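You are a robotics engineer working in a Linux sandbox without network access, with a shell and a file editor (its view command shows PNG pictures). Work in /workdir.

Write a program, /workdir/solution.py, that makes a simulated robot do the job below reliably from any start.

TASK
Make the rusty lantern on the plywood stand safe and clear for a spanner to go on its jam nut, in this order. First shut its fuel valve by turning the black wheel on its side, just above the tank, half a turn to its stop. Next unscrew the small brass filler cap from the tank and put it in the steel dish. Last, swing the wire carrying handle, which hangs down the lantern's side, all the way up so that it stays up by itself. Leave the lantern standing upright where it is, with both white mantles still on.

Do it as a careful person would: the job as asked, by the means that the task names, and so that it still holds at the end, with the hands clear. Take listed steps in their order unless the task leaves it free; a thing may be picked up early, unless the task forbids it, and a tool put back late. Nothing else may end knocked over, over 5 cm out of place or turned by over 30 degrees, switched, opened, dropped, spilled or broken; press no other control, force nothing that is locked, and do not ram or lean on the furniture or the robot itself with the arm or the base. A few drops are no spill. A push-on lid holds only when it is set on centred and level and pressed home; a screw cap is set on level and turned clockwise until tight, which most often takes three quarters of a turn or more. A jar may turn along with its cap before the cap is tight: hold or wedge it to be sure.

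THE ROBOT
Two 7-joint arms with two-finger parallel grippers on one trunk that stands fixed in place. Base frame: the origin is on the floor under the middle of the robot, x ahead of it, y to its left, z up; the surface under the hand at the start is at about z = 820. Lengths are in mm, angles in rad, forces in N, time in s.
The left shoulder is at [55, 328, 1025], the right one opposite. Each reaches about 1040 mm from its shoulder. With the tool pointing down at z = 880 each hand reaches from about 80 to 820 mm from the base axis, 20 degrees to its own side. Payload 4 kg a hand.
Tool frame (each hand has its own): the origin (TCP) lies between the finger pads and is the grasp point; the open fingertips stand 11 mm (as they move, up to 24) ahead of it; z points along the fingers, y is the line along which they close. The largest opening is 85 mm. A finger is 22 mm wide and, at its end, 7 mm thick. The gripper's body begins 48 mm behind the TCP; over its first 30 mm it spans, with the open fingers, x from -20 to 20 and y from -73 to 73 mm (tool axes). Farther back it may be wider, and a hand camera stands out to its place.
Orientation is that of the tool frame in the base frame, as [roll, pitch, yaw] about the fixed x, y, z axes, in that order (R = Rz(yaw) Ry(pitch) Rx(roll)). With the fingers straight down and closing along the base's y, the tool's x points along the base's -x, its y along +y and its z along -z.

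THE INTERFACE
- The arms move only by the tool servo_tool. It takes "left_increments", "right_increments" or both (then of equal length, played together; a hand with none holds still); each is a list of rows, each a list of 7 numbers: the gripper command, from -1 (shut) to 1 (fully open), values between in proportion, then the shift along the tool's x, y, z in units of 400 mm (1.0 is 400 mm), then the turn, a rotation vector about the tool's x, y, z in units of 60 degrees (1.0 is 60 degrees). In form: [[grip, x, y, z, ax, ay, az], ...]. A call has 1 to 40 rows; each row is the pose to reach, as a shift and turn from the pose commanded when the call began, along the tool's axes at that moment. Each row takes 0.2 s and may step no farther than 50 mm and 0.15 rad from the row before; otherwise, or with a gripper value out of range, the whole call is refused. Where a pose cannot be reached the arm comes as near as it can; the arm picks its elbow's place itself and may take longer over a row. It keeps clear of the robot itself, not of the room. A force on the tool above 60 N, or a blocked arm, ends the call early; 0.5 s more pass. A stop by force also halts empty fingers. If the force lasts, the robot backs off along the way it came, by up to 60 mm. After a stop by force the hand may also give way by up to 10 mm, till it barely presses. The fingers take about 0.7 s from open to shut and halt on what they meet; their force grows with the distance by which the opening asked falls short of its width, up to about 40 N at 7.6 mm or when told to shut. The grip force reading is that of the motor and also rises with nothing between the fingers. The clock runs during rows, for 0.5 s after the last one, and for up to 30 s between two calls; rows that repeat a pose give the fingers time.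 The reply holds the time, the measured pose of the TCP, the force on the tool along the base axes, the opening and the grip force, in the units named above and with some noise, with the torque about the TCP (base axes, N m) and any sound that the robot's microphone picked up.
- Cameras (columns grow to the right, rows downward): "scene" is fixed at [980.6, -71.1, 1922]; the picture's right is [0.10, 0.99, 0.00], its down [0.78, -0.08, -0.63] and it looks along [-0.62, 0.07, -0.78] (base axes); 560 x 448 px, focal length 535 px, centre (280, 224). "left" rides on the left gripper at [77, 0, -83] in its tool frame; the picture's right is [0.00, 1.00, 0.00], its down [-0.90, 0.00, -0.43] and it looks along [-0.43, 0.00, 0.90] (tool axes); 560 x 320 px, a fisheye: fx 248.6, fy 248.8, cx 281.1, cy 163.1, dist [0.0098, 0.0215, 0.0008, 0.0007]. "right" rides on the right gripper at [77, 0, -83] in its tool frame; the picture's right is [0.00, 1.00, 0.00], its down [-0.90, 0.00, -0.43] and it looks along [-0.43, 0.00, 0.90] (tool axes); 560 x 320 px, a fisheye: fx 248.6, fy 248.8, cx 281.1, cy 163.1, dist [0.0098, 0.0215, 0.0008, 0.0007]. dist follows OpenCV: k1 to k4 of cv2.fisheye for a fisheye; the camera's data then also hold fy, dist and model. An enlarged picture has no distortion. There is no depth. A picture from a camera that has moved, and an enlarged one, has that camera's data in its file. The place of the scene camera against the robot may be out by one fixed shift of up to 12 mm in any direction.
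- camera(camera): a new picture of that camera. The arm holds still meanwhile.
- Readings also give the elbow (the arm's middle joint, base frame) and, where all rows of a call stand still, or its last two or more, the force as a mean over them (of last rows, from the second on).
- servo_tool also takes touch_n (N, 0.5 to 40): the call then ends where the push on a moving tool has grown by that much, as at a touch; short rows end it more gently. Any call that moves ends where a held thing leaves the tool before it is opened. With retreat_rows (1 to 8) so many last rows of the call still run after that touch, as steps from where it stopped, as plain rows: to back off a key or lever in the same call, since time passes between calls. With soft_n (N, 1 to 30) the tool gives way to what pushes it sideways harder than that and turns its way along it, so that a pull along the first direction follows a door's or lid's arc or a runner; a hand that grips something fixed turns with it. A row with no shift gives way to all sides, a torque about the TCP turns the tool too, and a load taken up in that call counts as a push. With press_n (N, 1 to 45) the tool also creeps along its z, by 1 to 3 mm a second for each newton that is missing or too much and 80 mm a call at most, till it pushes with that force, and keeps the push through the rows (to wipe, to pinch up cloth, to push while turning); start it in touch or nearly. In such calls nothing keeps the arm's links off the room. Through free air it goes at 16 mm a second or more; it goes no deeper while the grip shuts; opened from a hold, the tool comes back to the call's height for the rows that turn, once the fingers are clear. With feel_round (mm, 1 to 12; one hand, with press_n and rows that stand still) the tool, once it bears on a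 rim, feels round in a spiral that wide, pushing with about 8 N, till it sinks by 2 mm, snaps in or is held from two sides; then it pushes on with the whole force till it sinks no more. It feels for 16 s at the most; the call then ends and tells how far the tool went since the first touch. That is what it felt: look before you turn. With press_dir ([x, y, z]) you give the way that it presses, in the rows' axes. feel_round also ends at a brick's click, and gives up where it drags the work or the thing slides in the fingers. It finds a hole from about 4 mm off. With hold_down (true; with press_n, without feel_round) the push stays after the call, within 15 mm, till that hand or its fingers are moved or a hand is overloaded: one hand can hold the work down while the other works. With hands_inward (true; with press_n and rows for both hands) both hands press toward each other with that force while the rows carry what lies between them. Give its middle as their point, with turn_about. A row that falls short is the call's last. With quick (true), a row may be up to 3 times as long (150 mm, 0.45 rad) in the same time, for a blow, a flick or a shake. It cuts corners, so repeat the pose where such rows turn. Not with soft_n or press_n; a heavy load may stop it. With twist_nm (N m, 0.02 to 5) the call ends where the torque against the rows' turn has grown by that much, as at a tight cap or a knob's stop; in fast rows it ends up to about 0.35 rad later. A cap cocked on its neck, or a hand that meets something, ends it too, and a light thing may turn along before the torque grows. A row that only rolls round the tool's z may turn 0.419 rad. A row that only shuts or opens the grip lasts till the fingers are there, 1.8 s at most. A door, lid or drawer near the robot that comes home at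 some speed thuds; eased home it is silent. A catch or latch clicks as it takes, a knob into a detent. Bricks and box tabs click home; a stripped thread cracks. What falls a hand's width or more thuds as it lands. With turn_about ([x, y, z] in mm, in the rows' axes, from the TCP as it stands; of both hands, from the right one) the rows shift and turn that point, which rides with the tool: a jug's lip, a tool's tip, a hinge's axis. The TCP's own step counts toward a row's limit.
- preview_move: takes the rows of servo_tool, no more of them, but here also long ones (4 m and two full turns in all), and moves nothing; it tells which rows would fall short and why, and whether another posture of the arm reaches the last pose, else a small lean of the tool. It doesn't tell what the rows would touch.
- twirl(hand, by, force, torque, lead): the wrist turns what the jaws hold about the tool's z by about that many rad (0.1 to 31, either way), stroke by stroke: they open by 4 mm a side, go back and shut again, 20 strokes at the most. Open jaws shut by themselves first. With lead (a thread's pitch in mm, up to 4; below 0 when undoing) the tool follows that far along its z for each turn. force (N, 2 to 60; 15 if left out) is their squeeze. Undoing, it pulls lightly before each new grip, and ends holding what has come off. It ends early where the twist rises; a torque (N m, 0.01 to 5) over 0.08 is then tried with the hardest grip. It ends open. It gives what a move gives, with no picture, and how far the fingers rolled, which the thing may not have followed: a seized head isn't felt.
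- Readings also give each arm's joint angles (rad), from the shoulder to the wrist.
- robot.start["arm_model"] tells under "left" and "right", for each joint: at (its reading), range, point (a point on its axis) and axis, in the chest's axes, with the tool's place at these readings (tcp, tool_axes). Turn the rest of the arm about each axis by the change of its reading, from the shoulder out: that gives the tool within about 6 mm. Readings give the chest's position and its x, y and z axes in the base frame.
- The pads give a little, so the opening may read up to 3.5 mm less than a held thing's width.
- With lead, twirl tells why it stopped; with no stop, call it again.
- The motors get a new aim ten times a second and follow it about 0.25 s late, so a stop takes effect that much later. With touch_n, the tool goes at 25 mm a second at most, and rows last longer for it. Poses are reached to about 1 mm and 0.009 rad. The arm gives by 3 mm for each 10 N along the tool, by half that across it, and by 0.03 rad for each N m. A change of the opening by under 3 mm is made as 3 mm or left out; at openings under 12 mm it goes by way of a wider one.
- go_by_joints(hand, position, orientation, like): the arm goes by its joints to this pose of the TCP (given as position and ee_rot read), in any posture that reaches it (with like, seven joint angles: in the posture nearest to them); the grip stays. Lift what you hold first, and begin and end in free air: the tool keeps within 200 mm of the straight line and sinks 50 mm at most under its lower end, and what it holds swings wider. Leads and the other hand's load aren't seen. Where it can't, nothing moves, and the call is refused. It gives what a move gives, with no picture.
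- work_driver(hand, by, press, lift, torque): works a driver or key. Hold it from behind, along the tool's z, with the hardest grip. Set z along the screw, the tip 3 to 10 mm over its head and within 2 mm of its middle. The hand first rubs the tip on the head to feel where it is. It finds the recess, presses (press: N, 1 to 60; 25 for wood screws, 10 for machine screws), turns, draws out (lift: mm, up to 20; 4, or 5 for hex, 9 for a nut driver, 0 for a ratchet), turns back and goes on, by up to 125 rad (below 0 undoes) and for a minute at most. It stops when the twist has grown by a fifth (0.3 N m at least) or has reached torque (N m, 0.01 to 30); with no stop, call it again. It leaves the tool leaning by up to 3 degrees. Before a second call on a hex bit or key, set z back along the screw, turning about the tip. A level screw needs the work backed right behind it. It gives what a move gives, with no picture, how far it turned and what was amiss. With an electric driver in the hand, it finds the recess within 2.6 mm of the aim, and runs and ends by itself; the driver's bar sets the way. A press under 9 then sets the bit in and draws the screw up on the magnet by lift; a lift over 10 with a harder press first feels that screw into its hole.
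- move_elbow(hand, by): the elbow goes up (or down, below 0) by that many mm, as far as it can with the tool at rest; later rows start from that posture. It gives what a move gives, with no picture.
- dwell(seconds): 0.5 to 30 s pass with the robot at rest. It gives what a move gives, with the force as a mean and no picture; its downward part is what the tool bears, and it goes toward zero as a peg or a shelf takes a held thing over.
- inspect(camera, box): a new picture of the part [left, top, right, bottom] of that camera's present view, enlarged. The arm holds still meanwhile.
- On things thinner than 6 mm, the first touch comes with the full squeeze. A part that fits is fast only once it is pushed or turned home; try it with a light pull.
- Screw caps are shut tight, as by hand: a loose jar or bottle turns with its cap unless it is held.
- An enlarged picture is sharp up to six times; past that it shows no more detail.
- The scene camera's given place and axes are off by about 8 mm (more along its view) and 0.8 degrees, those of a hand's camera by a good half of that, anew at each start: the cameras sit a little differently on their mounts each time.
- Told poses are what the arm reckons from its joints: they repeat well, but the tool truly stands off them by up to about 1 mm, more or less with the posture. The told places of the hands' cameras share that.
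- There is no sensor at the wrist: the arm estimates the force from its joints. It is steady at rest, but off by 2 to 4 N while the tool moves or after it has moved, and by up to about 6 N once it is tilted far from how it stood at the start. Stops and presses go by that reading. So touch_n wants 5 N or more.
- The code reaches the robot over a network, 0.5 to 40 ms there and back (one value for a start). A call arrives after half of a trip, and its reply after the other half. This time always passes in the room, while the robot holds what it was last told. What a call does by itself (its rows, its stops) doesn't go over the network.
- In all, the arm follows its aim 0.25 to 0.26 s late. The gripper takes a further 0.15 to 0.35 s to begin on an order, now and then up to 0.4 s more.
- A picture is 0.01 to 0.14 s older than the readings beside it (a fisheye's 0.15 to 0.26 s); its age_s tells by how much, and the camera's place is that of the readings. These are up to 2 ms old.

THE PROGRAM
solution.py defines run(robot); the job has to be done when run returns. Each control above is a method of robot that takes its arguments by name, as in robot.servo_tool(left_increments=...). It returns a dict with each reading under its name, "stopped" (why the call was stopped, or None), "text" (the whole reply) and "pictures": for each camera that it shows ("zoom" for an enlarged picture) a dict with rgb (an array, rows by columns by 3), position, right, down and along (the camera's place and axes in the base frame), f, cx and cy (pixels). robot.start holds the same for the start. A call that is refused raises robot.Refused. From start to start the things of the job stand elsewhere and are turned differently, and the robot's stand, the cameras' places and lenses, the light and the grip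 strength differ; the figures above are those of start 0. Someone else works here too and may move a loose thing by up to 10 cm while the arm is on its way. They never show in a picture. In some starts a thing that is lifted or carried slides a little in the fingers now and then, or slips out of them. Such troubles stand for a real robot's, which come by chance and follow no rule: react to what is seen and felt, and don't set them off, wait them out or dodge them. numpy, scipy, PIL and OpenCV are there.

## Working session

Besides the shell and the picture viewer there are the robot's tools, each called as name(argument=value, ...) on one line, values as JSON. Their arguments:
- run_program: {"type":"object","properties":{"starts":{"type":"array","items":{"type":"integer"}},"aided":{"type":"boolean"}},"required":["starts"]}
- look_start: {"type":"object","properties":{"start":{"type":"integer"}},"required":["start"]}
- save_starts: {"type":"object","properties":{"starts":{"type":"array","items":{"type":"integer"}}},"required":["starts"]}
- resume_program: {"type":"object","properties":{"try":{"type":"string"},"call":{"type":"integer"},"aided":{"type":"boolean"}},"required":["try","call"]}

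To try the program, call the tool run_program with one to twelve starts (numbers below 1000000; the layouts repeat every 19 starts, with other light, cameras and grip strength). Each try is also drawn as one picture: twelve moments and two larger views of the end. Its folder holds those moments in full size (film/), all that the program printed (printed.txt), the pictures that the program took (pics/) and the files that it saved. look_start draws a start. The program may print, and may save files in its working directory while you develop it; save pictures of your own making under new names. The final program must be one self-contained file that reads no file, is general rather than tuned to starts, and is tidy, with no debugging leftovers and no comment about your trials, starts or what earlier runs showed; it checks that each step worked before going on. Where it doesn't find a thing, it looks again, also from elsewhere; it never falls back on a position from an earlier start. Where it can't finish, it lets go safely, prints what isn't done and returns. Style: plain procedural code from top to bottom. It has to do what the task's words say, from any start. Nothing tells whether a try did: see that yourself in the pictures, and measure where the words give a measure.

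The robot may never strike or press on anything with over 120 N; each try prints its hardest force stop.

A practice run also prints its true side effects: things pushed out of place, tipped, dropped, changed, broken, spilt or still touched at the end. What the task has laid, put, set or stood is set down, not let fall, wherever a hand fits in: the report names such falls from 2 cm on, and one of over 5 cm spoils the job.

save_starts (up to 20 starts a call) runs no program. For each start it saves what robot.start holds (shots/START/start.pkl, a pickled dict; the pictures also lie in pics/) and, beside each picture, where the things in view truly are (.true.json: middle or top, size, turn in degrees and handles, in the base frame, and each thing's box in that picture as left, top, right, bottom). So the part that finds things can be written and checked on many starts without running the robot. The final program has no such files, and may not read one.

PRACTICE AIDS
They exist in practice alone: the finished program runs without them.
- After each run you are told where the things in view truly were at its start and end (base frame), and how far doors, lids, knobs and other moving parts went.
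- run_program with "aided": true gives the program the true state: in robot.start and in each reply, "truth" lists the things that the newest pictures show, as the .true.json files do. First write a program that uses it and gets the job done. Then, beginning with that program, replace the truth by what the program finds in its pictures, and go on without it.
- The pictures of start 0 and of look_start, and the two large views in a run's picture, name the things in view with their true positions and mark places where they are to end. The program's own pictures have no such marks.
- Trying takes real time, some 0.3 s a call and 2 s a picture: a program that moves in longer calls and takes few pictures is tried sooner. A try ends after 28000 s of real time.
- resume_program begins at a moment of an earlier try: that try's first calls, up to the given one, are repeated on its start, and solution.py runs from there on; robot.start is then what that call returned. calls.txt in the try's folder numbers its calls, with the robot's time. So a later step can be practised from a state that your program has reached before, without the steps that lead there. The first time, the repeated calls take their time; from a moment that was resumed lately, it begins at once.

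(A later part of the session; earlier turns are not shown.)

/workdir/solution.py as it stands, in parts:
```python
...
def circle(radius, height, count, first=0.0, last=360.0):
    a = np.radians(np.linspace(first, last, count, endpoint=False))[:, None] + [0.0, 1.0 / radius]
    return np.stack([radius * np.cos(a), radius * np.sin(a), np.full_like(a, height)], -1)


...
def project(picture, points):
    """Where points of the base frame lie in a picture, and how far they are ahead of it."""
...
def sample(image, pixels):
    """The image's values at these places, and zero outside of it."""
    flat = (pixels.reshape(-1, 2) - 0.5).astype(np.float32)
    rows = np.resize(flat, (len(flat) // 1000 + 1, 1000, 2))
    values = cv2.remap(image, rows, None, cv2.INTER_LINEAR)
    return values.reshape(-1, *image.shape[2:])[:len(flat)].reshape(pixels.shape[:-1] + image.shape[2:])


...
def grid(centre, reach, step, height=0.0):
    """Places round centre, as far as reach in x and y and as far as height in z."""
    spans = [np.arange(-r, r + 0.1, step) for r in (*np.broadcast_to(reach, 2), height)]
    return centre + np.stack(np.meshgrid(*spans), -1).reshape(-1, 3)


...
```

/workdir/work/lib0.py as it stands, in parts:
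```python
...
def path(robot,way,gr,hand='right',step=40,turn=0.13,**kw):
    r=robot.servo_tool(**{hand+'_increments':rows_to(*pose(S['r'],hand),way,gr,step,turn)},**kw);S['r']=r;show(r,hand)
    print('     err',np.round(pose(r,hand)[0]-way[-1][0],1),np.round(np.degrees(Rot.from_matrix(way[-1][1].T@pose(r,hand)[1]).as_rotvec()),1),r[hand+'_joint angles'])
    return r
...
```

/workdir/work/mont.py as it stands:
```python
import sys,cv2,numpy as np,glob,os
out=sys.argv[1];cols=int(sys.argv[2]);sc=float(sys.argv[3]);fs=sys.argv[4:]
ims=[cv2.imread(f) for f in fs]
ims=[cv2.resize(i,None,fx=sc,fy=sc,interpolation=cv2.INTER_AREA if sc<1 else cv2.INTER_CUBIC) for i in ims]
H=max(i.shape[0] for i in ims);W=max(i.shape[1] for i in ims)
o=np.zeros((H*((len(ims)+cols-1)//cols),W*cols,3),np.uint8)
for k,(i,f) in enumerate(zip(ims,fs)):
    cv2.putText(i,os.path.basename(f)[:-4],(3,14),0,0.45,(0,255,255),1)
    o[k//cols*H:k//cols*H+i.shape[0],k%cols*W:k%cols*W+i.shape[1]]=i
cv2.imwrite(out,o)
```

run_program(starts=[1015,1016,1017,1018,1019,1020,1021,1022])

```text
start 1015: the program ran to its end; ended at 325 s after 180 calls; force stops 0; side effects: none; picture: runs/022_start1015/film.png
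truly, at the start (base frame, mm): fuel valve wheel middle [654.0, 124.0, 989.0], turned to 180.0 degrees (shut 0.0, open 180.0); pressure lantern middle [640.0, 200.0, 1052.0], turned -90.0 degrees; parts dish top [357.0, -257.0, 834.0], turned -119.0 degrees; lantern bail middle [670.0, 158.0, 1003.0], turned to -0.0 degrees (shut 0.0, open 160.0); filler cap middle [563.0, 197.0, 968.0], turned -90.0 degrees; lantern mantle middle [651.0, 224.0, 1089.0], turned -90.0 degrees; looped generator tube middle [630.0, 196.0, 1069.0], turned -90.0 degrees; steel parts dish middle [357.0, -257.0, 841.0], turned -119.0 degrees; right mantle holder middle [651.0, 179.0, 1112.0], turned to -0.0 degrees (shut 0.0, open 8.0); lantern mantle middle [651.0, 181.0, 1088.0], turned -90.0 degrees; generator jam nut middle [642.0, 194.0, 1023.0], turned to 0.0 degrees (shut 0.0, open 1440.0); pump plunger middle [530.0, -200.0, 830.0], slid to 0.0 (shut 0.0, open 90.0); wire brush middle [450.0, -520.0, 840.0], turned -82.0 degrees; lighter trigger middle [574.0, -209.0, 829.0], slid to -0.0 (shut 0.0, open 9.0); brass hand pump middle [530.0, -130.0, 830.0], turned 90.0 degrees; long gas lighter middle [586.0, -233.0, 829.0], turned -90.0 degrees
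truly, at the end (base frame, mm): fuel valve wheel middle [651.0, 125.0, 989.0], turned to 0.0 degrees (shut 0.0, open 180.0); pressure lantern middle [639.0, 202.0, 1052.0], turned -92.0 degrees; parts dish top [357.0, -257.0, 834.0], turned -119.0 degrees; lantern bail middle [647.0, 203.0, 1251.0], turned to 159.7 degrees (shut 0.0, open 160.0); right mantle holder middle [650.0, 181.0, 1112.0], turned to 0.0 degrees (shut 0.0, open 8.0); left mantle holder middle [651.0, 224.0, 1112.0], turned to 0.0 degrees (shut 0.0, open 8.0); lantern mantle middle [649.0, 182.0, 1088.0], turned -92.0 degrees; looped generator tube middle [629.0, 198.0, 1069.0], turned -92.0 degrees; lantern mantle middle [651.0, 225.0, 1089.0], turned -92.0 degrees; generator jam nut middle [641.0, 195.0, 1023.0], turned to 0.0 degrees (shut 0.0, open 1440.0)
truly, parts that move: fuel valve wheel turns from 0 (shut) to 180 (open) degrees: 180 at the start, -0 to 180 on the way, 0 at the end; lantern bail turns from 0 (shut) to 160 (open) degrees: -0 at the start, -0 to 159.7 on the way, 159.7 at the end; right mantle holder turns from 0 (shut) to 8 (open) degrees: -0 at the start, -0 to -0 on the way, 0 at the end; generator jam nut turns from 0 (shut) to 1440 (open) degrees: 0 at the start, 0 to 0 on the way, 0 at the end; pump plunger slides from 0 (shut) to 90 (open) mm: 0 at the start, 0 to 0 on the way, 0 at the end; lighter trigger slides from 0 (shut) to 9 (open) mm: -0 at the start, -0 to -0 on the way, -0 at the end; left mantle holder turns from 0 (shut) to 8 (open) degrees: 0 at the start, 0 to 0 on the way, 0 at the end; cable tie tail turns from 0 (shut) to -80 (open) degrees: -0 at the start, -0 to -0 on the way, -0 at the end
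The valve is shut, the cap lies in the dish and the handle stands up.

start 1016: the program ran to its end; ended at 18 s after 12 calls; force stops 0; side effects: none; picture: runs/022_start1016/film.png
truly, at the start (base frame, mm): fuel valve wheel middle [654.0, 124.0, 989.0], turned to 180.0 degrees (shut 0.0, open 180.0); pressure lantern middle [640.0, 200.0, 1052.0], turned -90.0 degrees; parts dish top [323.0, -84.0, 834.0], turned -144.0 degrees; lantern bail middle [670.0, 158.0, 1003.0], turned to -0.0 degrees (shut 0.0, open 160.0); filler cap middle [563.0, 197.0, 968.0], turned -90.0 degrees; lantern mantle middle [651.0, 224.0, 1089.0], turned -90.0 degrees; looped generator tube middle [630.0, 196.0, 1069.0], turned -90.0 degrees; lantern mantle middle [651.0, 181.0, 1088.0], turned -90.0 degrees; generator jam nut middle [642.0, 194.0, 1023.0], turned to 0.0 degrees (shut 0.0, open 1440.0); pump plunger middle [530.0, -200.0, 830.0], slid to 0.0 (shut 0.0, open 90.0); wire brush middle [450.0, -520.0, 840.0], turned -82.0 degrees; lighter trigger middle [574.0, -209.0, 829.0], slid to -0.0 (shut 0.0, open 9.0); steel parts dish middle [323.0, -84.0, 841.0], turned -144.0 degrees; brass hand pump middle [530.0, -130.0, 830.0], turned 90.0 degrees; long gas lighter middle [586.0, -233.0, 829.0], turned -90.0 degrees; plywood work stand middle [650.0, 181.0, 852.0], turned -84.0 degrees
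truly, at the end (base frame, mm): fuel valve wheel middle [654.0, 124.0, 989.0], turned to 180.0 degrees (shut 0.0, open 180.0); pressure lantern middle [640.0, 200.0, 1052.0], turned -90.0 degrees; parts dish top [323.0, -84.0, 834.0], turned -144.0 degrees; lantern bail middle [670.0, 158.0, 1003.0], turned to -0.0 degrees (shut 0.0, open 160.0)
truly, parts that move: fuel valve wheel turns from 0 (shut) to 180 (open) degrees: 180 at the start, 180 to 180 on the way, 180 at the end; lantern bail turns from 0 (shut) to 160 (open) degrees: -0 at the start, -0 to -0 on the way, -0 at the end; generator jam nut turns from 0 (shut) to 1440 (open) degrees: 0 at the start, 0 to 0 on the way, 0 at the end; pump plunger slides from 0 (shut) to 90 (open) mm: 0 at the start, 0 to 0 on the way, 0 at the end; lighter trigger slides from 0 (shut) to 9 (open) mm: -0 at the start, -0 to -0 on the way, -0 at the end
Not done: shut the valve, unscrew the cap, put the cap in the dish, raise the handle (the arm cannot reach).

start 1017: the program ran to its end; ended at 320 s after 187 calls; force stops 0; side effects: none; picture: runs/022_start1017/film.png
truly, at the start (base frame, mm): fuel valve wheel middle [654.0, 74.0, 989.0], turned to 180.0 degrees (shut 0.0, open 180.0); pressure lantern middle [640.0, 150.0, 1052.0], turned -90.0 degrees; parts dish top [329.0, -245.0, 834.0], turned 68.0 degrees; lantern bail middle [670.0, 108.0, 1003.0], turned to -0.0 degrees (shut 0.0, open 160.0); filler cap middle [563.0, 147.0, 968.0], turned -90.0 degrees; steel parts dish middle [329.0, -245.0, 841.0], turned 68.0 degrees; lantern mantle middle [651.0, 174.0, 1089.0], turned -90.0 degrees; looped generator tube middle [630.0, 146.0, 1069.0], turned -90.0 degrees; right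 mantle holder middle [651.0, 129.0, 1112.0], turned to -0.0 degrees (shut 0.0, open 8.0); generator jam nut middle [642.0, 144.0, 1023.0], turned to 0.0 degrees (shut 0.0, open 1440.0); lantern mantle middle [651.0, 131.0, 1088.0], turned -90.0 degrees; pump plunger middle [530.0, -250.0, 830.0], slid to 0.0 (shut 0.0, open 90.0); lighter trigger middle [574.0, -259.0, 829.0], slid to -0.0 (shut 0.0, open 9.0); brass hand pump middle [530.0, -180.0, 830.0], turned 90.0 degrees; long gas lighter middle [586.0, -283.0, 829.0], turned -90.0 degrees; wire brush middle [450.0, -570.0, 840.0], turned -82.0 degrees
truly, at the end (base frame, mm): fuel valve wheel middle [654.0, 76.0, 989.0], turned to 0.0 degrees (shut 0.0, open 180.0); pressure lantern middle [641.0, 152.0, 1052.0], turned -91.0 degrees; parts dish top [329.0, -245.0, 834.0], turned 68.0 degrees; lantern bail middle [648.0, 154.0, 1251.0], turned to 160.0 degrees (shut 0.0, open 160.0); right mantle holder middle [652.0, 132.0, 1112.0], turned to 0.0 degrees (shut 0.0, open 8.0); left mantle holder middle [652.0, 175.0, 1112.0], turned to 0.0 degrees (shut 0.0, open 8.0); lantern mantle middle [652.0, 133.0, 1088.0], turned -91.0 degrees; looped generator tube middle [631.0, 148.0, 1069.0], turned -91.0 degrees; lantern mantle middle [652.0, 176.0, 1089.0], turned -91.0 degrees
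truly, parts that move: fuel valve wheel turns from 0 (shut) to 180 (open) degrees: 180 at the start, -0 to 180 on the way, 0 at the end; lantern bail turns from 0 (shut) to 160 (open) degrees: -0 at the start, -0 to 160 on the way, 160 at the end; right mantle holder turns from 0 (shut) to 8 (open) degrees: -0 at the start, -0 to -0 on the way, 0 at the end; generator jam nut turns from 0 (shut) to 1440 (open) degrees: 0 at the start, 0 to 0 on the way, 0 at the end; pump plunger slides from 0 (shut) to 90 (open) mm: 0 at the start, 0 to 0 on the way, 0 at the end; lighter trigger slides from 0 (shut) to 9 (open) mm: -0 at the start, -0 to -0 on the way, -0 at the end; left mantle holder turns from 0 (shut) to 8 (open) degrees: 0 at the start, 0 to 0 on the way, 0 at the end; cable tie tail turns from 0 (shut) to -80 (open) degrees: -0 at the start, -0 to -0 on the way, -0 at the end
The valve is shut, the cap lies in the dish and the handle stands up.

start 1018: the program ran to its end; ended at 323 s after 179 calls; force stops 0; side effects: none; picture: runs/022_start1018/film.png
truly, at the start (base frame, mm): fuel valve wheel middle [704.0, 124.0, 989.0], turned to 180.0 degrees (shut 0.0, open 180.0); pressure lantern middle [690.0, 200.0, 1052.0], turned -90.0 degrees; parts dish top [424.0, -256.0, 834.0], turned -177.0 degrees; lantern bail middle [720.0, 158.0, 1003.0], turned to -0.0 degrees (shut 0.0, open 160.0); steel parts dish middle [424.0, -256.0, 841.0], turned -177.0 degrees; filler cap middle [613.0, 197.0, 968.0], turned -90.0 degrees; looped generator tube middle [680.0, 196.0, 1069.0], turned -90.0 degrees; lantern mantle middle [701.0, 224.0, 1089.0], turned -90.0 degrees; right mantle holder middle [701.0, 179.0, 1112.0], turned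 to -0.0 degrees (shut 0.0, open 8.0); lantern mantle middle [701.0, 181.0, 1088.0], turned -90.0 degrees; generator jam nut middle [692.0, 194.0, 1023.0], turned to 0.0 degrees (shut 0.0, open 1440.0); wire brush middle [500.0, -520.0, 840.0], turned -82.0 degrees; pump plunger middle [580.0, -200.0, 830.0], slid to 0.0 (shut 0.0, open 90.0); lighter trigger middle [624.0, -209.0, 829.0], slid to -0.0 (shut 0.0, open 9.0); brass hand pump middle [580.0, -130.0, 830.0], turned 90.0 degrees; long gas lighter middle [636.0, -233.0, 829.0], turned -90.0 degrees
truly, at the end (base frame, mm): fuel valve wheel middle [705.0, 126.0, 989.0], turned to 0.0 degrees (shut 0.0, open 180.0); pressure lantern middle [690.0, 202.0, 1052.0], turned -89.0 degrees; parts dish top [424.0, -256.0, 834.0], turned -177.0 degrees; lantern bail middle [698.0, 202.0, 1251.0], turned to 159.2 degrees (shut 0.0, open 160.0); right mantle holder middle [701.0, 182.0, 1112.0], turned to 0.0 degrees (shut 0.0, open 8.0); left mantle holder middle [700.0, 224.0, 1112.0], turned to 0.0 degrees (shut 0.0, open 8.0); lantern mantle middle [701.0, 183.0, 1088.0], turned -89.0 degrees; looped generator tube middle [680.0, 198.0, 1069.0], turned -89.0 degrees; lantern mantle middle [700.0, 226.0, 1089.0], turned -89.0 degrees
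truly, parts that move: fuel valve wheel turns from 0 (shut) to 180 (open) degrees: 180 at the start, -0 to 180 on the way, 0 at the end; lantern bail turns from 0 (shut) to 160 (open) degrees: -0 at the start, -0 to 159.2 on the way, 159.2 at the end; right mantle holder turns from 0 (shut) to 8 (open) degrees: -0 at the start, -0 to -0 on the way, 0 at the end; generator jam nut turns from 0 (shut) to 1440 (open) degrees: 0 at the start, 0 to 0 on the way, 0 at the end; pump plunger slides from 0 (shut) to 90 (open) mm: 0 at the start, 0 to 0 on the way, 0 at the end; lighter trigger slides from 0 (shut) to 9 (open) mm: -0 at the start, -0 to -0 on the way, -0 at the end; cable tie tail turns from 0 (shut) to -80 (open) degrees: -0 at the start, -0 to -0 on the way, -0 at the end; glue gun trigger turns from 0 (shut) to 16 (open) degrees: -0 at the start, -0 to -0 on the way, -0 at the end
The valve is shut, the cap lies in the dish and the handle stands up.

start 1019: the program ran to its end; ended at 455 s after 293 calls; force stops 0; side effects: none; picture: runs/022_start1019/film.png
truly, at the start (base frame, mm): fuel valve wheel middle [654.0, 74.0, 989.0], turned to 180.0 degrees (shut 0.0, open 180.0); pressure lantern middle [640.0, 150.0, 1052.0], turned -90.0 degrees; parts dish top [374.0, -196.0, 834.0], turned 120.0 degrees; lantern bail middle [670.0, 108.0, 1003.0], turned to -0.0 degrees (shut 0.0, open 160.0); filler cap middle [563.0, 147.0, 968.0], turned -90.0 degrees; left mantle holder middle [651.0, 172.0, 1112.0], turned to 0.0 degrees (shut 0.0, open 8.0); lantern mantle middle [651.0, 174.0, 1089.0], turned -90.0 degrees; steel parts dish middle [374.0, -196.0, 841.0], turned 120.0 degrees; looped generator tube middle [630.0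, 146.0, 1069.0], turned -90.0 degrees; right mantle holder middle [651.0, 129.0, 1112.0], turned to -0.0 degrees (shut 0.0, open 8.0); generator jam nut middle [642.0, 144.0, 1023.0], turned to 0.0 degrees (shut 0.0, open 1440.0); lantern mantle middle [651.0, 131.0, 1088.0], turned -90.0 degrees; pump plunger middle [530.0, -250.0, 830.0], slid to 0.0 (shut 0.0, open 90.0); lighter trigger middle [574.0, -259.0, 829.0], slid to -0.0 (shut 0.0, open 9.0); brass hand pump middle [530.0, -180.0, 830.0], turned 90.0 degrees; long gas lighter middle [586.0, -283.0, 829.0], turned -90.0 degrees
truly, at the end (base frame, mm): fuel valve wheel middle [657.0, 75.0, 989.0], turned to 0.0 degrees (shut 0.0, open 180.0); pressure lantern middle [642.0, 151.0, 1052.0], turned -89.0 degrees; parts dish top [374.0, -196.0, 834.0], turned 120.0 degrees; lantern bail middle [649.0, 152.0, 1251.0], turned to 159.7 degrees (shut 0.0, open 160.0); right mantle holder middle [653.0, 130.0, 1112.0], turned to 0.0 degrees (shut 0.0, open 8.0); left mantle holder middle [653.0, 173.0, 1112.0], turned to 0.0 degrees (shut 0.0, open 8.0); lantern mantle middle [653.0, 132.0, 1088.0], turned -89.0 degrees; looped generator tube middle [632.0, 147.0, 1069.0], turned -89.0 degrees; lantern mantle middle [652.0, 175.0, 1089.0], turned -89.0 degrees
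truly, parts that move: fuel valve wheel turns from 0 (shut) to 180 (open) degrees: 180 at the start, -0 to 180 on the way, 0 at the end; lantern bail turns from 0 (shut) to 160 (open) degrees: -0 at the start, -0 to 159.7 on the way, 159.7 at the end; left mantle holder turns from 0 (shut) to 8 (open) degrees: 0 at the start, 0 to 0 on the way, 0 at the end; right mantle holder turns from 0 (shut) to 8 (open) degrees: -0 at the start, -0 to -0 on the way, 0 at the end; generator jam nut turns from 0 (shut) to 1440 (open) degrees: 0 at the start, 0 to 0 on the way, 0 at the end; pump plunger slides from 0 (shut) to 90 (open) mm: 0 at the start, 0 to 0 on the way, 0 at the end; lighter trigger slides from 0 (shut) to 9 (open) mm: -0 at the start, -0 to -0 on the way, -0 at the end; cable tie tail turns from 0 (shut) to -80 (open) degrees: -0 at the start, -0 to -0 on the way, -0 at the end
The valve is shut, the cap lies in the dish and the handle stands up.

start 1020: the program ran to its end; ended at 367 s after 215 calls; force stops 0; side effects: none; picture: runs/022_start1020/film.png
truly, at the start (base frame, mm): fuel valve wheel middle [704.0, 124.0, 989.0], turned to 180.0 degrees (shut 0.0, open 180.0); pressure lantern middle [690.0, 200.0, 1052.0], turned -90.0 degrees; parts dish top [376.0, -143.0, 834.0], turned 93.0 degrees; lantern bail middle [720.0, 158.0, 1003.0], turned to -0.0 degrees (shut 0.0, open 160.0); filler cap middle [613.0, 197.0, 968.0], turned -90.0 degrees; looped generator tube middle [680.0, 196.0, 1069.0], turned -90.0 degrees; lantern mantle middle [701.0, 224.0, 1089.0], turned -90.0 degrees; steel parts dish middle [376.0, -143.0, 841.0], turned 93.0 degrees; right mantle holder middle [701.0, 179.0, 1112.0], turned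 to -0.0 degrees (shut 0.0, open 8.0); lantern mantle middle [701.0, 181.0, 1088.0], turned -90.0 degrees; generator jam nut middle [692.0, 194.0, 1023.0], turned to 0.0 degrees (shut 0.0, open 1440.0); wire brush middle [500.0, -520.0, 840.0], turned -82.0 degrees; pump plunger middle [580.0, -200.0, 830.0], slid to 0.0 (shut 0.0, open 90.0); lighter trigger middle [624.0, -209.0, 829.0], slid to -0.0 (shut 0.0, open 9.0); brass hand pump middle [580.0, -130.0, 830.0], turned 90.0 degrees; long gas lighter middle [636.0, -233.0, 829.0], turned -90.0 degrees
truly, at the end (base frame, mm): fuel valve wheel middle [701.0, 126.0, 989.0], turned to 0.0 degrees (shut 0.0, open 180.0); pressure lantern middle [686.0, 202.0, 1052.0], turned -89.0 degrees; parts dish top [376.0, -143.0, 834.0], turned 93.0 degrees; lantern bail middle [693.0, 203.0, 1251.0], turned to 159.7 degrees (shut 0.0, open 160.0); right mantle holder middle [697.0, 182.0, 1112.0], turned to 0.0 degrees (shut 0.0, open 8.0); left mantle holder middle [697.0, 225.0, 1112.0], turned to 0.0 degrees (shut 0.0, open 8.0); lantern mantle middle [697.0, 183.0, 1088.0], turned -89.0 degrees; looped generator tube middle [676.0, 198.0, 1069.0], turned -89.0 degrees; lantern mantle middle [696.0, 227.0, 1089.0], turned -89.0 degrees
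truly, parts that move: fuel valve wheel turns from 0 (shut) to 180 (open) degrees: 180 at the start, -0 to 180 on the way, 0 at the end; lantern bail turns from 0 (shut) to 160 (open) degrees: -0 at the start, -0 to 159.7 on the way, 159.7 at the end; right mantle holder turns from 0 (shut) to 8 (open) degrees: -0 at the start, -0 to -0 on the way, 0 at the end; generator jam nut turns from 0 (shut) to 1440 (open) degrees: 0 at the start, 0 to 0 on the way, 0 at the end; pump plunger slides from 0 (shut) to 90 (open) mm: 0 at the start, 0 to 0 on the way, 0 at the end; lighter trigger slides from 0 (shut) to 9 (open) mm: -0 at the start, -0 to -0 on the way, -0 at the end; left mantle holder turns from 0 (shut) to 8 (open) degrees: 0 at the start, 0 to 0 on the way, 0 at the end; cable tie tail turns from 0 (shut) to -80 (open) degrees: -0 at the start, -0 to -0 on the way, -0 at the end
The valve is shut, the cap lies in the dish and the handle stands up.

start 1021: the program ran to its end; ended at 322 s after 180 calls; force stops 0; side effects: none; picture: runs/022_start1021/film.png
truly, at the start (base frame, mm): fuel valve wheel middle [704.0, 74.0, 989.0], turned to 180.0 degrees (shut 0.0, open 180.0); pressure lantern middle [690.0, 150.0, 1052.0], turned -90.0 degrees; parts dish top [421.0, -86.0, 834.0], turned -116.0 degrees; lantern bail middle [720.0, 108.0, 1003.0], turned to -0.0 degrees (shut 0.0, open 160.0); filler cap middle [613.0, 147.0, 968.0], turned -90.0 degrees; left mantle holder middle [701.0, 172.0, 1112.0], turned to 0.0 degrees (shut 0.0, open 8.0); lantern mantle middle [701.0, 174.0, 1089.0], turned -90.0 degrees; looped generator tube middle [680.0, 146.0, 1069.0], turned -90.0 degrees; pump plunger middle [580.0, -250.0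, 830.0], slid to 0.0 (shut 0.0, open 90.0); generator jam nut middle [692.0, 144.0, 1023.0], turned to 0.0 degrees (shut 0.0, open 1440.0); right mantle holder middle [701.0, 129.0, 1112.0], turned to -0.0 degrees (shut 0.0, open 8.0); lantern mantle middle [701.0, 131.0, 1088.0], turned -90.0 degrees; steel parts dish middle [421.0, -86.0, 841.0], turned -116.0 degrees; brass hand pump middle [580.0, -180.0, 830.0], turned 90.0 degrees; lighter trigger middle [624.0, -259.0, 829.0], slid to -0.0 (shut 0.0, open 9.0); wire brush middle [500.0, -570.0, 840.0], turned -82.0 degrees
truly, at the end (base frame, mm): fuel valve wheel middle [709.0, 76.0, 989.0], turned to 0.0 degrees (shut 0.0, open 180.0); pressure lantern middle [693.0, 152.0, 1052.0], turned -89.0 degrees; parts dish top [421.0, -86.0, 834.0], turned -116.0 degrees; lantern bail middle [701.0, 152.0, 1251.0], turned to 159.3 degrees (shut 0.0, open 160.0); right mantle holder middle [705.0, 131.0, 1112.0], turned to 0.0 degrees (shut 0.0, open 8.0); left mantle holder middle [704.0, 174.0, 1112.0], turned to 0.0 degrees (shut 0.0, open 8.0); lantern mantle middle [704.0, 133.0, 1088.0], turned -89.0 degrees; looped generator tube middle [683.0, 147.0, 1069.0], turned -89.0 degrees; lantern mantle middle [703.0, 176.0, 1089.0], turned -89.0 degrees; generator jam nut middle [695.0, 145.0, 1023.0], turned to 0.0 degrees (shut 0.0, open 1440.0)
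truly, parts that move: fuel valve wheel turns from 0 (shut) to 180 (open) degrees: 180 at the start, -0 to 180 on the way, 0 at the end; lantern bail turns from 0 (shut) to 160 (open) degrees: -0 at the start, -0 to 159.3 on the way, 159.3 at the end; left mantle holder turns from 0 (shut) to 8 (open) degrees: 0 at the start, 0 to 0 on the way, 0 at the end; pump plunger slides from 0 (shut) to 90 (open) mm: 0 at the start, 0 to 0 on the way, 0 at the end; generator jam nut turns from 0 (shut) to 1440 (open) degrees: 0 at the start, 0 to 0 on the way, 0 at the end; right mantle holder turns from 0 (shut) to 8 (open) degrees: -0 at the start, -0 to -0 on the way, 0 at the end; lighter trigger slides from 0 (shut) to 9 (open) mm: -0 at the start, -0 to -0 on the way, -0 at the end; cable tie tail turns from 0 (shut) to -80 (open) degrees: -0 at the start, -0 to -0 on the way, -0 at the end
The valve is shut, the cap lies in the dish and the handle stands up.

start 1022: the program ran to its end; ended at 322 s after 179 calls; force stops 0; side effects: none; picture: runs/022_start1022/film.png
truly, at the start (base frame, mm): fuel valve wheel middle [654.0, 124.0, 989.0], turned to 180.0 degrees (shut 0.0, open 180.0); pressure lantern middle [640.0, 200.0, 1052.0], turned -90.0 degrees; parts dish top [351.0, -204.0, 834.0], turned -164.0 degrees; lantern bail middle [670.0, 158.0, 1003.0], turned to -0.0 degrees (shut 0.0, open 160.0); filler cap middle [563.0, 197.0, 968.0], turned -90.0 degrees; lantern mantle middle [651.0, 224.0, 1089.0], turned -90.0 degrees; looped generator tube middle [630.0, 196.0, 1069.0], turned -90.0 degrees; right mantle holder middle [651.0, 179.0, 1112.0], turned to -0.0 degrees (shut 0.0, open 8.0); lantern mantle middle [651.0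, 181.0, 1088.0], turned -90.0 degrees; generator jam nut middle [642.0, 194.0, 1023.0], turned to 0.0 degrees (shut 0.0, open 1440.0); steel parts dish middle [351.0, -204.0, 841.0], turned -164.0 degrees; pump plunger middle [530.0, -200.0, 830.0], slid to 0.0 (shut 0.0, open 90.0); wire brush middle [450.0, -520.0, 840.0], turned -82.0 degrees; lighter trigger middle [574.0, -209.0, 829.0], slid to -0.0 (shut 0.0, open 9.0); brass hand pump middle [530.0, -130.0, 830.0], turned 90.0 degrees; long gas lighter middle [586.0, -233.0, 829.0], turned -90.0 degrees
truly, at the end (base frame, mm): fuel valve wheel middle [655.0, 124.0, 989.0], turned to 0.0 degrees (shut 0.0, open 180.0); pressure lantern middle [640.0, 201.0, 1052.0], turned -89.0 degrees; parts dish top [351.0, -204.0, 834.0], turned -164.0 degrees; lantern bail middle [648.0, 200.0, 1251.0], turned to 159.2 degrees (shut 0.0, open 160.0); right mantle holder middle [651.0, 180.0, 1112.0], turned to 0.0 degrees (shut 0.0, open 8.0); left mantle holder middle [651.0, 223.0, 1112.0], turned to 0.0 degrees (shut 0.0, open 8.0); lantern mantle middle [651.0, 181.0, 1088.0], turned -89.0 degrees; looped generator tube middle [630.0, 196.0, 1069.0], turned -89.0 degrees; lantern mantle middle [651.0, 225.0, 1089.0], turned -89.0 degrees; generator jam nut middle [642.0, 194.0, 1023.0], turned to 0.0 degrees (shut 0.0, open 1440.0)
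truly, parts that move: fuel valve wheel turns from 0 (shut) to 180 (open) degrees: 180 at the start, -0 to 180 on the way, 0 at the end; lantern bail turns from 0 (shut) to 160 (open) degrees: -0 at the start, -0 to 159.2 on the way, 159.2 at the end; right mantle holder turns from 0 (shut) to 8 (open) degrees: -0 at the start, -0 to -0 on the way, 0 at the end; generator jam nut turns from 0 (shut) to 1440 (open) degrees: 0 at the start, 0 to 0 on the way, 0 at the end; pump plunger slides from 0 (shut) to 90 (open) mm: 0 at the start, 0 to 0 on the way, 0 at the end; lighter trigger slides from 0 (shut) to 9 (open) mm: -0 at the start, -0 to -0 on the way, -0 at the end; left mantle holder turns from 0 (shut) to 8 (open) degrees: 0 at the start, 0 to 0 on the way, 0 at the end; cable tie tail turns from 0 (shut) to -80 (open) degrees: -0 at the start, -0 to -0 on the way, -0 at the end
The valve is shut, the cap lies in the dish and the handle stands up.
```

```bash
cd /workdir && echo 1016; cat runs/022_start1016/log.txt | cut -c1-150; echo 1019; sed -n '/cap_comes_off/,$p' runs/022_start1019/log.txt | cut -c1-170 | grep -v see_lantern;  echo 1020; sed -n '/cap_comes_off/,$p' runs/022_start1020/log.txt | cut -c1-170| grep -v see_lantern; ls runs/022_start1016/pics | grep png; python3 work/mont.py /tmp/m.png 2 1.2 $(ls runs/022_start1016/pics/*.png | grep -E "scene|zoom" | tail -4)
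```

```text
1016
6 spot_lantern -> True [375. 572. 885. -92.] 
9 see_dish -> [314. -64. 820.] ([0.57, 0.34, 0.26], [0.47, 0.29, 0.18]) 
1019
232 cap_comes_off -> True (np.float32(0.77255976), np.float32(0.13099793)) 
241 see_dish -> [ 374. -196.  820.] ([0.63, 0.17, 0.16], [0.77, 0.19, 0.71]) 
244 see_dish -> [ 374. -196.  820.] ([0.38, 0.11, 0.09], [0.53, 0.46, 0.61]) 
   ! 251.4 servo_tool stopped in row 33 (right hand): the force on the tool changed by as much as was asked; the   [ 374.  -196.5  859.9] 22.0
251 feel_down -> True op 22.0 F [-0.3, 2.3, -0.1] T [-0.3, -0.19, -0.03] p [ 374.  -196.5  859.9] 
258 see_dish -> [ 374. -196.  820.] ([0.66, 0.16, 0.16], [0.79, 0.26, 0.7]) 
259 brass_sights -> 0  
259 cap_lies_in -> False  
264 brass_sights -> 0  
266 brass_sights -> 1  
269 brass_sights -> 2  
269 find_cap -> [ 368.7 -201.3  831.2]  
273 brass_sights -> 2  
   ! 280.4 servo_tool stopped in row 19 (right hand): the force on the tool changed by as much as was asked; the   [ 368.4 -202.7  855.6] 46.4
280 feel_down -> True op 46.4 F [-1.0, 1.4, 0.4] T [-0.22, -0.21, 0.07] p [ 368.4 -202.7  855.6] 
286 pick_up_cap -> None op 22.0 F [0.6, 2.1, -1.6] T [-0.31, -0.05, -0.05] p [ 367.5 -200.8  961.3] 
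288 see_dish -> [ 374. -196.  820.] ([0.65, 0.2, 0.17], [0.83, 0.19, 0.22]) 
292 see_dish -> [ 374. -196.  820.] ([0.38, 0.11, 0.09], [0.5, 0.42, 0.55]) 
   ! 298.9 servo_tool stopped in row 33 (right hand): the force on the tool changed by as much as was asked; the   [ 374.3 -195.9  858.3] 22.0
299 feel_down -> True op 22.0 F [-1.0, 1.3, 0.0] T [-0.12, -0.3, 0.06] p [ 374.3 -195.9  858.3] 
306 see_dish -> [ 374. -196.  820.] ([0.67, 0.17, 0.17], [0.87, 0.74, 0.29]) 
307 brass_sights -> 0  
307 cap_lies_in -> False  
312 brass_sights -> 1  
314 brass_sights -> 1  
314 find_cap -> [ 374.8 -191.2  827.1]  
318 brass_sights -> 2  
   ! 325.0 servo_tool stopped in row 17 (right hand): the force on the tool changed by as much as was asked; the   [ 375.  -196.6  855.6] 46.4
325 feel_down -> True op 46.4 F [-1.7, 1.5, 0.0] T [-0.17, -0.29, 0.06] p [ 375.  -196.6  855.6] 
331 pick_up_cap -> None op 22.0 F [0.8, 0.4, -1.9] T [-0.01, -0.05, -0.21] p [ 373.8 -190.6  957.7] 
333 see_dish -> [ 374. -196.  820.] ([0.64, 0.2, 0.16], [0.86, 0.21, 0.24]) 
336 see_dish -> [ 374. -196.  820.] ([0.37, 0.11, 0.09], [0.5, 0.43, 0.56]) 
   ! 343.1 servo_tool stopped in row 30 (right hand): the force on the tool changed by as much as was asked; the   [ 374.6 -196.3  863.2] 22.0
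343 feel_down -> True op 22.0 F [-0.9, 0.9, 0.5] T [-0.15, -0.13, 0.05] p [ 374.6 -196.3  863.2] 
350 see_dish -> [ 374. -196.  820.] ([0.66, 0.17, 0.16], [0.85, 0.75, 0.29]) 
351 brass_sights -> 0  
351 cap_lies_in -> False  
356 brass_sights -> 1  
358 brass_sights -> 1  
358 find_cap -> [ 375.7 -195.   833.6]  
362 brass_sights -> 2  
   ! 370.0 servo_tool stopped in row 21 (right hand): the force on the tool changed by as much as was asked; the   [ 374.  -196.1  855.7] 46.0
370 feel_down -> True op 46.0 F [2.5, 1.9, 0.4] T [-0.19, 0.18, 0.12] p [ 374.  -196.1  855.7] 
375 pick_up_cap -> None op 22.0 F [-1.7, -0.5, -2.5] T [0.05, -0.31, -0.03] p [ 375.4 -194.4  964. ] 
378 see_dish -> [ 374. -196.  820.] ([0.65, 0.19, 0.16], [0.83, 0.19, 0.7]) 
381 see_dish -> [ 374. -196.  820.] ([0.37, 0.11, 0.09], [0.52, 0.44, 0.58]) 
   ! 388.7 servo_tool stopped in row 34 (right hand): the force on the tool changed by as much as was asked; the   [ 373.7 -196.1  858.3] 22.0
389 feel_down -> True op 22.0 F [1.2, 1.7, 2.2] T [-0.3, 0.12, 0.05] p [ 373.7 -196.1  858.3] 
396 see_dish -> [ 374. -196.  820.] ([0.67, 0.18, 0.16], [0.84, 0.74, 0.28]) 
397 brass_sights -> 1  
397 cap_lies_in -> True  
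450 see_swing -> 180.5 [0.0, -0.0, -0.0, -0.0, 0.0, 0.0, 0.0, 0.1, 0.3, 0.4, 0.5, 0.4, 0.3, 0.2, 0.1, 0.1, 0.1, 0.1, 0.2, 0.53] 
453 see_swing -> 180.25 [-0.1, -0.1, -0.1, -0.0, -0.0, 0.0, 0.0, 0.1, 0.3, 0.4, 0.4, 0.4, 0.3, 0.2, 0.1, 0.1, 0.1, 0.1, 0.1, 0.44] 
1020
233 cap_comes_off -> True (np.float32(0.7554914), np.float32(0.07527227)) 
242 see_dish -> [ 374. -144.  820.] ([0.62, 0.2, 0.18], [0.85, 0.21, 0.2]) 
245 see_dish -> [ 374. -144.  820.] ([0.32, 0.09, 0.08], [0.54, 0.52, 0.46]) 
   ! 252.7 servo_tool stopped in row 34 (right hand): the force on the tool changed by as much as was asked; the   [ 373.7 -144.3  859.5] 22.1
253 feel_down -> True op 22.1 F [0.5, 1.2, 2.1] T [-0.29, 0.13, -0.06] p [ 373.7 -144.3  859.5] 
260 see_dish -> [ 374. -144.  820.] ([0.61, 0.22, 0.18], [0.81, 0.19, 0.19]) 
261 brass_sights -> 0  
261 cap_lies_in -> False  
265 brass_sights -> 1  
268 brass_sights -> 1  
268 find_cap -> [ 369.8 -153.7  843.8]  
271 brass_sights -> 1  
   ! 281.2 servo_tool stopped in row 28 (right hand): the force on the tool changed by as much as was asked; the   [ 369.7 -149.4  855.6] 45.9
281 feel_down -> True op 45.9 F [1.6, -0.4, 1.4] T [-0.07, 0.05, -0.06] p [ 369.7 -149.4  855.6] 
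287 pick_up_cap -> None op 22.4 F [1.1, 0.3, -2.9] T [-0.05, 0.05, -0.08] p [ 369.3 -152.9  974. ] 
289 see_dish -> [ 374. -144.  820.] ([0.57, 0.19, 0.18], [0.94, 0.87, 0.86]) 
292 see_dish -> [ 374. -144.  820.] ([0.35, 0.09, 0.03], [0.67, 0.58, 0.63]) 
   ! 300.0 servo_tool stopped in row 34 (right hand): the force on the tool changed by as much as was asked; the   [ 373.9 -143.2  857.9] 22.4
300 feel_down -> True op 22.4 F [1.0, 0.9, 1.3] T [-0.24, 0.07, 0.02] p [ 373.9 -143.2  857.9] 
307 see_dish -> [ 374. -144.  820.] ([0.61, 0.19, 0.19], [0.92, 0.84, 0.79]) 
308 brass_sights -> 1  
308 cap_lies_in -> True  
362 see_swing -> 180.25 [-0.0, -0.0, 0.0, 0.1, 0.1, 0.1, 0.1, 0.1, 0.2, 0.4, 0.4, 0.3, 0.2, 0.1, 0.1, 0.1, 0.1, 0.1, 0.0, 0.5] 
365 see_swing -> 180.0 [-0.0, -0.0, 0.0, 0.0, 0.0, 0.0, 0.0, 0.1, 0.3, 0.4, 0.4, 0.3, 0.2, 0.1, 0.1, 0.1, 0.1, 0.1, 0.1, 0.45] 
000_left.png
000_right.png
000_scene.png
003_scene.png
005_scene.png
006_zoom.png
009_scene.png
```

View /tmp/m.png

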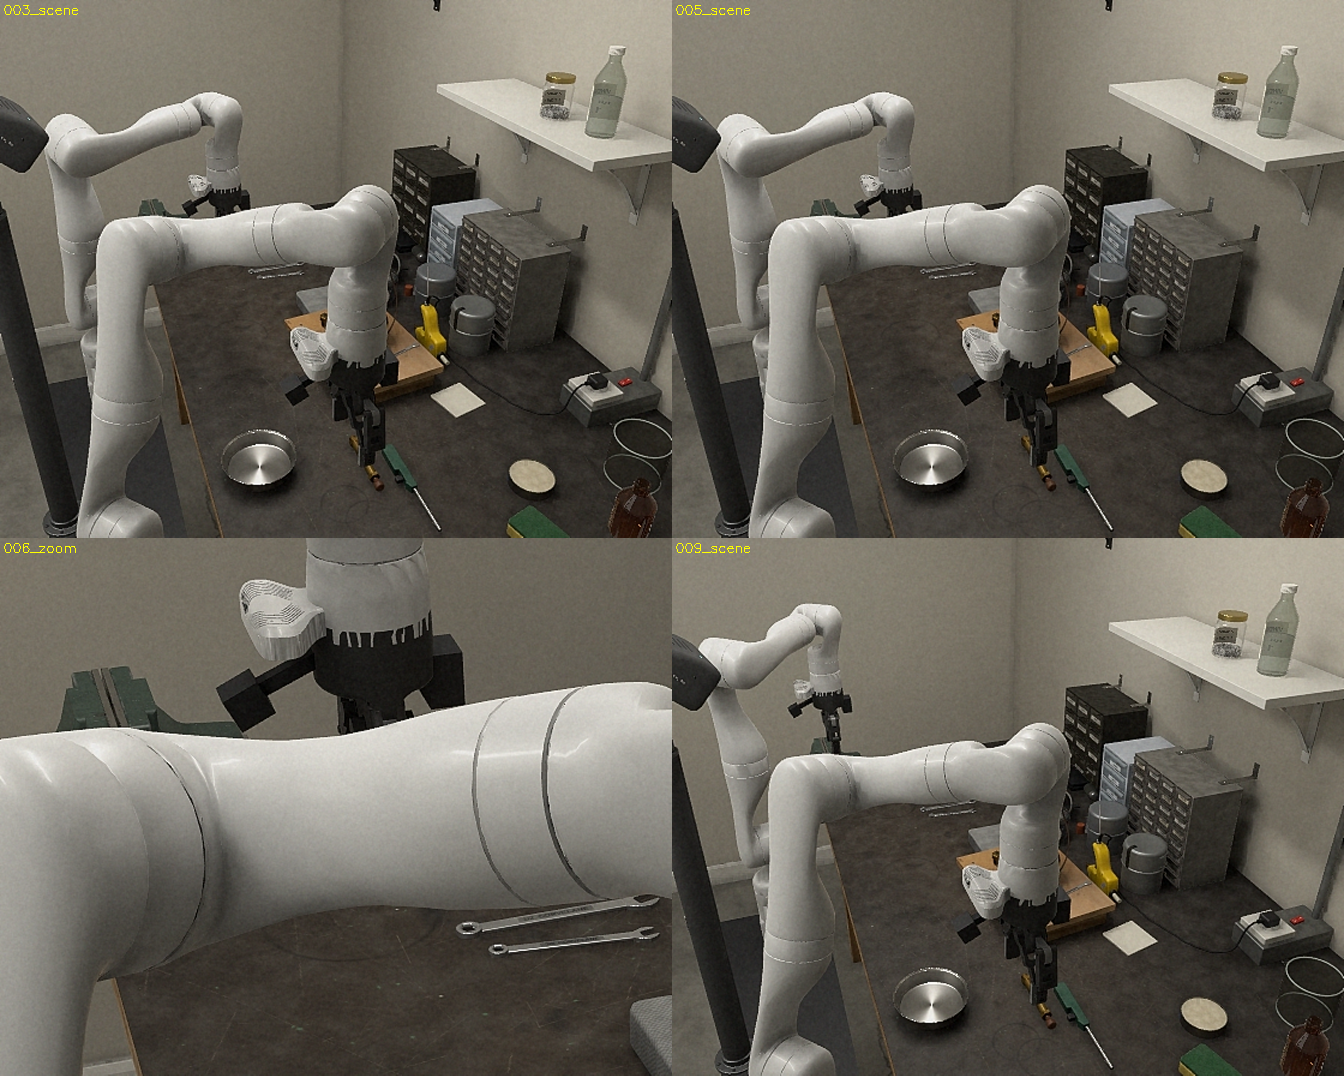

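```bash
cd /workdir && cat > /tmp/t.py <<'E'
import sys,glob,json,cv2,numpy as np
sys.path.insert(0,'/workdir')
import solution as S
S._p=lambda *a:None
def load(p):
    d=json.load(open(p[:-4]+'.json')); d['rgb']=cv2.imread(p)[...,::-1].copy()
    for k in('position','right','down','along'): d[k]=np.array(d[k],float)
    return d
out=[]
for s,c in ((1019,[374,-196,845]),(1020,[374,-144,845])):
    row=[]
    for f in sorted(glob.glob(f'/workdir/runs/022_start{s}/pics/*right.png')):
        p=load(f)
        if p['along'][2]<-0.85 and abs(p['position'][2]-1078)<6:
            im=S.sample(p['rgb'],S.project(p,S.grid(np.array(c,float),60,0.6))[0]); n=int(np.sqrt(len(im))); row.append(im.reshape(n,n,3)[:200,:200])
    row=[r for r in row][:16][::2]+[np.zeros((200,200,3),np.uint8)]*8
    out.append(np.hstack(row[:7]))
cv2.imwrite('/tmp/m.png',np.vstack(out)[...,::-1])
im=np.vstack(out)
E
python3 /tmp/t.py
```

```text
(no output)
```

View /tmp/m.png

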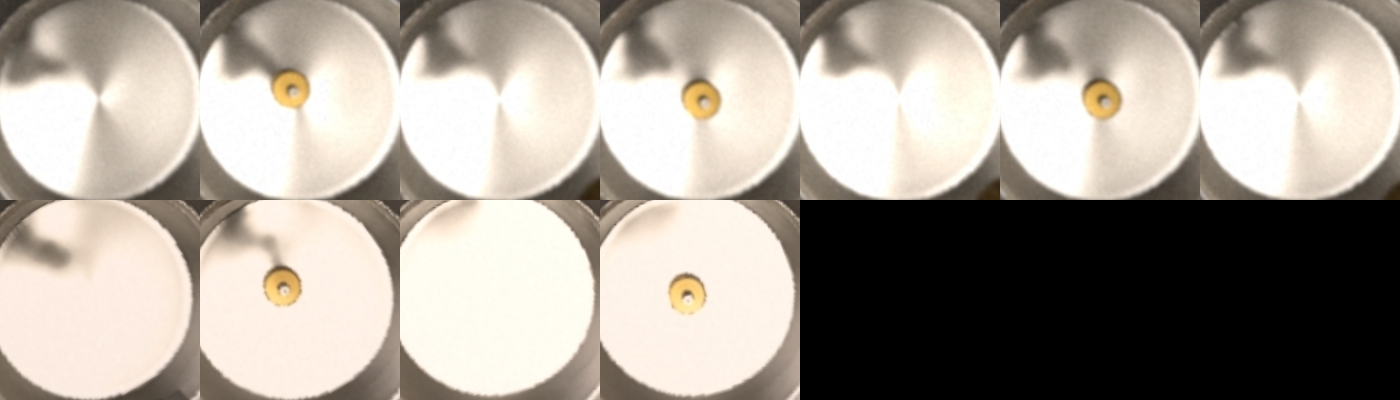

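```bash
cd /workdir && cat > /tmp/t.py <<'E'
import sys,glob,json,cv2,re,numpy as np
sys.path.insert(0,'/workdir')
import solution as S
def load(p):
    d=json.load(open(p[:-4]+'.json')); d['rgb']=cv2.imread(p)[...,::-1].copy()
    for k in('position','right','down','along'): d[k]=np.array(d[k],float)
    return d
def wb(rgb):
    x=rgb.reshape(-1,3).astype(np.float32); m=(x.max(1)<245)&(x.min(1)>0.7*x.max(1))&(x.min(1)>25)
    g=x[m].mean(0); return g/g.mean()
def feat(c):
    r,g,b=np.moveaxis(c,-1,0); return 1-b/(r+1),(g-b)/np.maximum(r-b,1)
for run in sorted(glob.glob('/workdir/runs/02[12]_*')):
    L=open(run+'/log.txt').read()
    ds=re.findall(r'see_dish -> \[\s*(\S+?)\.\s+(\S+?)\.\s',L)
    if len(ds)<3: continue
    c=np.array([float(ds[-1][0]),float(ds[-1][1]),845.])
    lan=[float(v) for v in re.findall(r'see_lantern -> True \[.*?\] \[(.*?)\]',L)[-1].split()]
    caps=[];woods=[]
    for f in sorted(glob.glob(run+'/pics/*right.png')):
        p=load(f); g=wb(p['rgb'])
        if p['along'][2]<-0.85 and abs(p['position'][2]-1078)<6:
            col=S.sample(p['rgb'].astype(np.float32),S.project(p,S.grid(c,25,1))[0])
            d,y=feat(col/g); m=d>0.35
            if m.sum()>100: caps.append((np.median(feat(col)[1][m]),np.median(y[m]),np.median(d[m])))
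        pts=S.circle(115,0,60,120,330)[:,0]+lan[:3]
        px,z=S.project(p,pts); col=S.sample(p['rgb'].astype(np.float32),px); d,y=feat(col/g); m=(d>.25)&(col[:,0]>90)&(z>0)
        if m.sum()>15: woods.append((np.median(feat(col)[1][m]),np.median(y[m]),np.median(d[m])))
    caps=np.array(caps);woods=np.array(woods)
    print(run[-9:],'cap raw %.2f wb %.2f depth %.2f'%tuple(caps.min(0)),'| wood raw %.2f wb %.2f depth %.2f'%tuple(woods.max(0)))
E
python3 /tmp/t.py
```

```text
1_start10 cap raw 0.67 wb 0.74 depth 0.47 | wood raw 0.51 wb 0.52 depth 0.37
1_start11 cap raw 0.66 wb 0.75 depth 0.45 | wood raw 0.50 wb 0.52 depth 0.36
1_start12 cap raw 0.67 wb 0.73 depth 0.46 | wood raw 0.51 wb 0.52 depth 0.39
1_start13 cap raw 0.67 wb 0.73 depth 0.47 | wood raw 0.52 wb 0.52 depth 0.38
1_start14 cap raw 0.71 wb 0.74 depth 0.45 | wood raw 0.55 wb 0.52 depth 0.36
21_start9 cap raw 0.68 wb 0.74 depth 0.40 | wood raw 0.52 wb 0.52 depth 0.36
start1015 cap raw 0.68 wb 0.73 depth 0.44 | wood raw 0.51 wb 0.53 depth 0.38
start1017 cap raw 0.65 wb 0.74 depth 0.45 | wood raw 0.49 wb 0.52 depth 0.37
start1018 cap raw 0.66 wb 0.73 depth 0.47 | wood raw 0.52 wb 0.52 depth 0.38
start1019 cap raw 0.64 wb 0.73 depth 0.46 | wood raw 0.50 wb 0.53 depth 0.36
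start1020 cap raw 0.61 wb 0.72 depth 0.38 | wood raw 0.48 wb 0.51 depth 0.38
start1021 cap raw 0.72 wb 0.73 depth 0.46 | wood raw 0.55 wb 0.52 depth 0.37
start1022 cap raw 0.68 wb 0.73 depth 0.43 | wood raw 0.53 wb 0.53 depth 0.39
```

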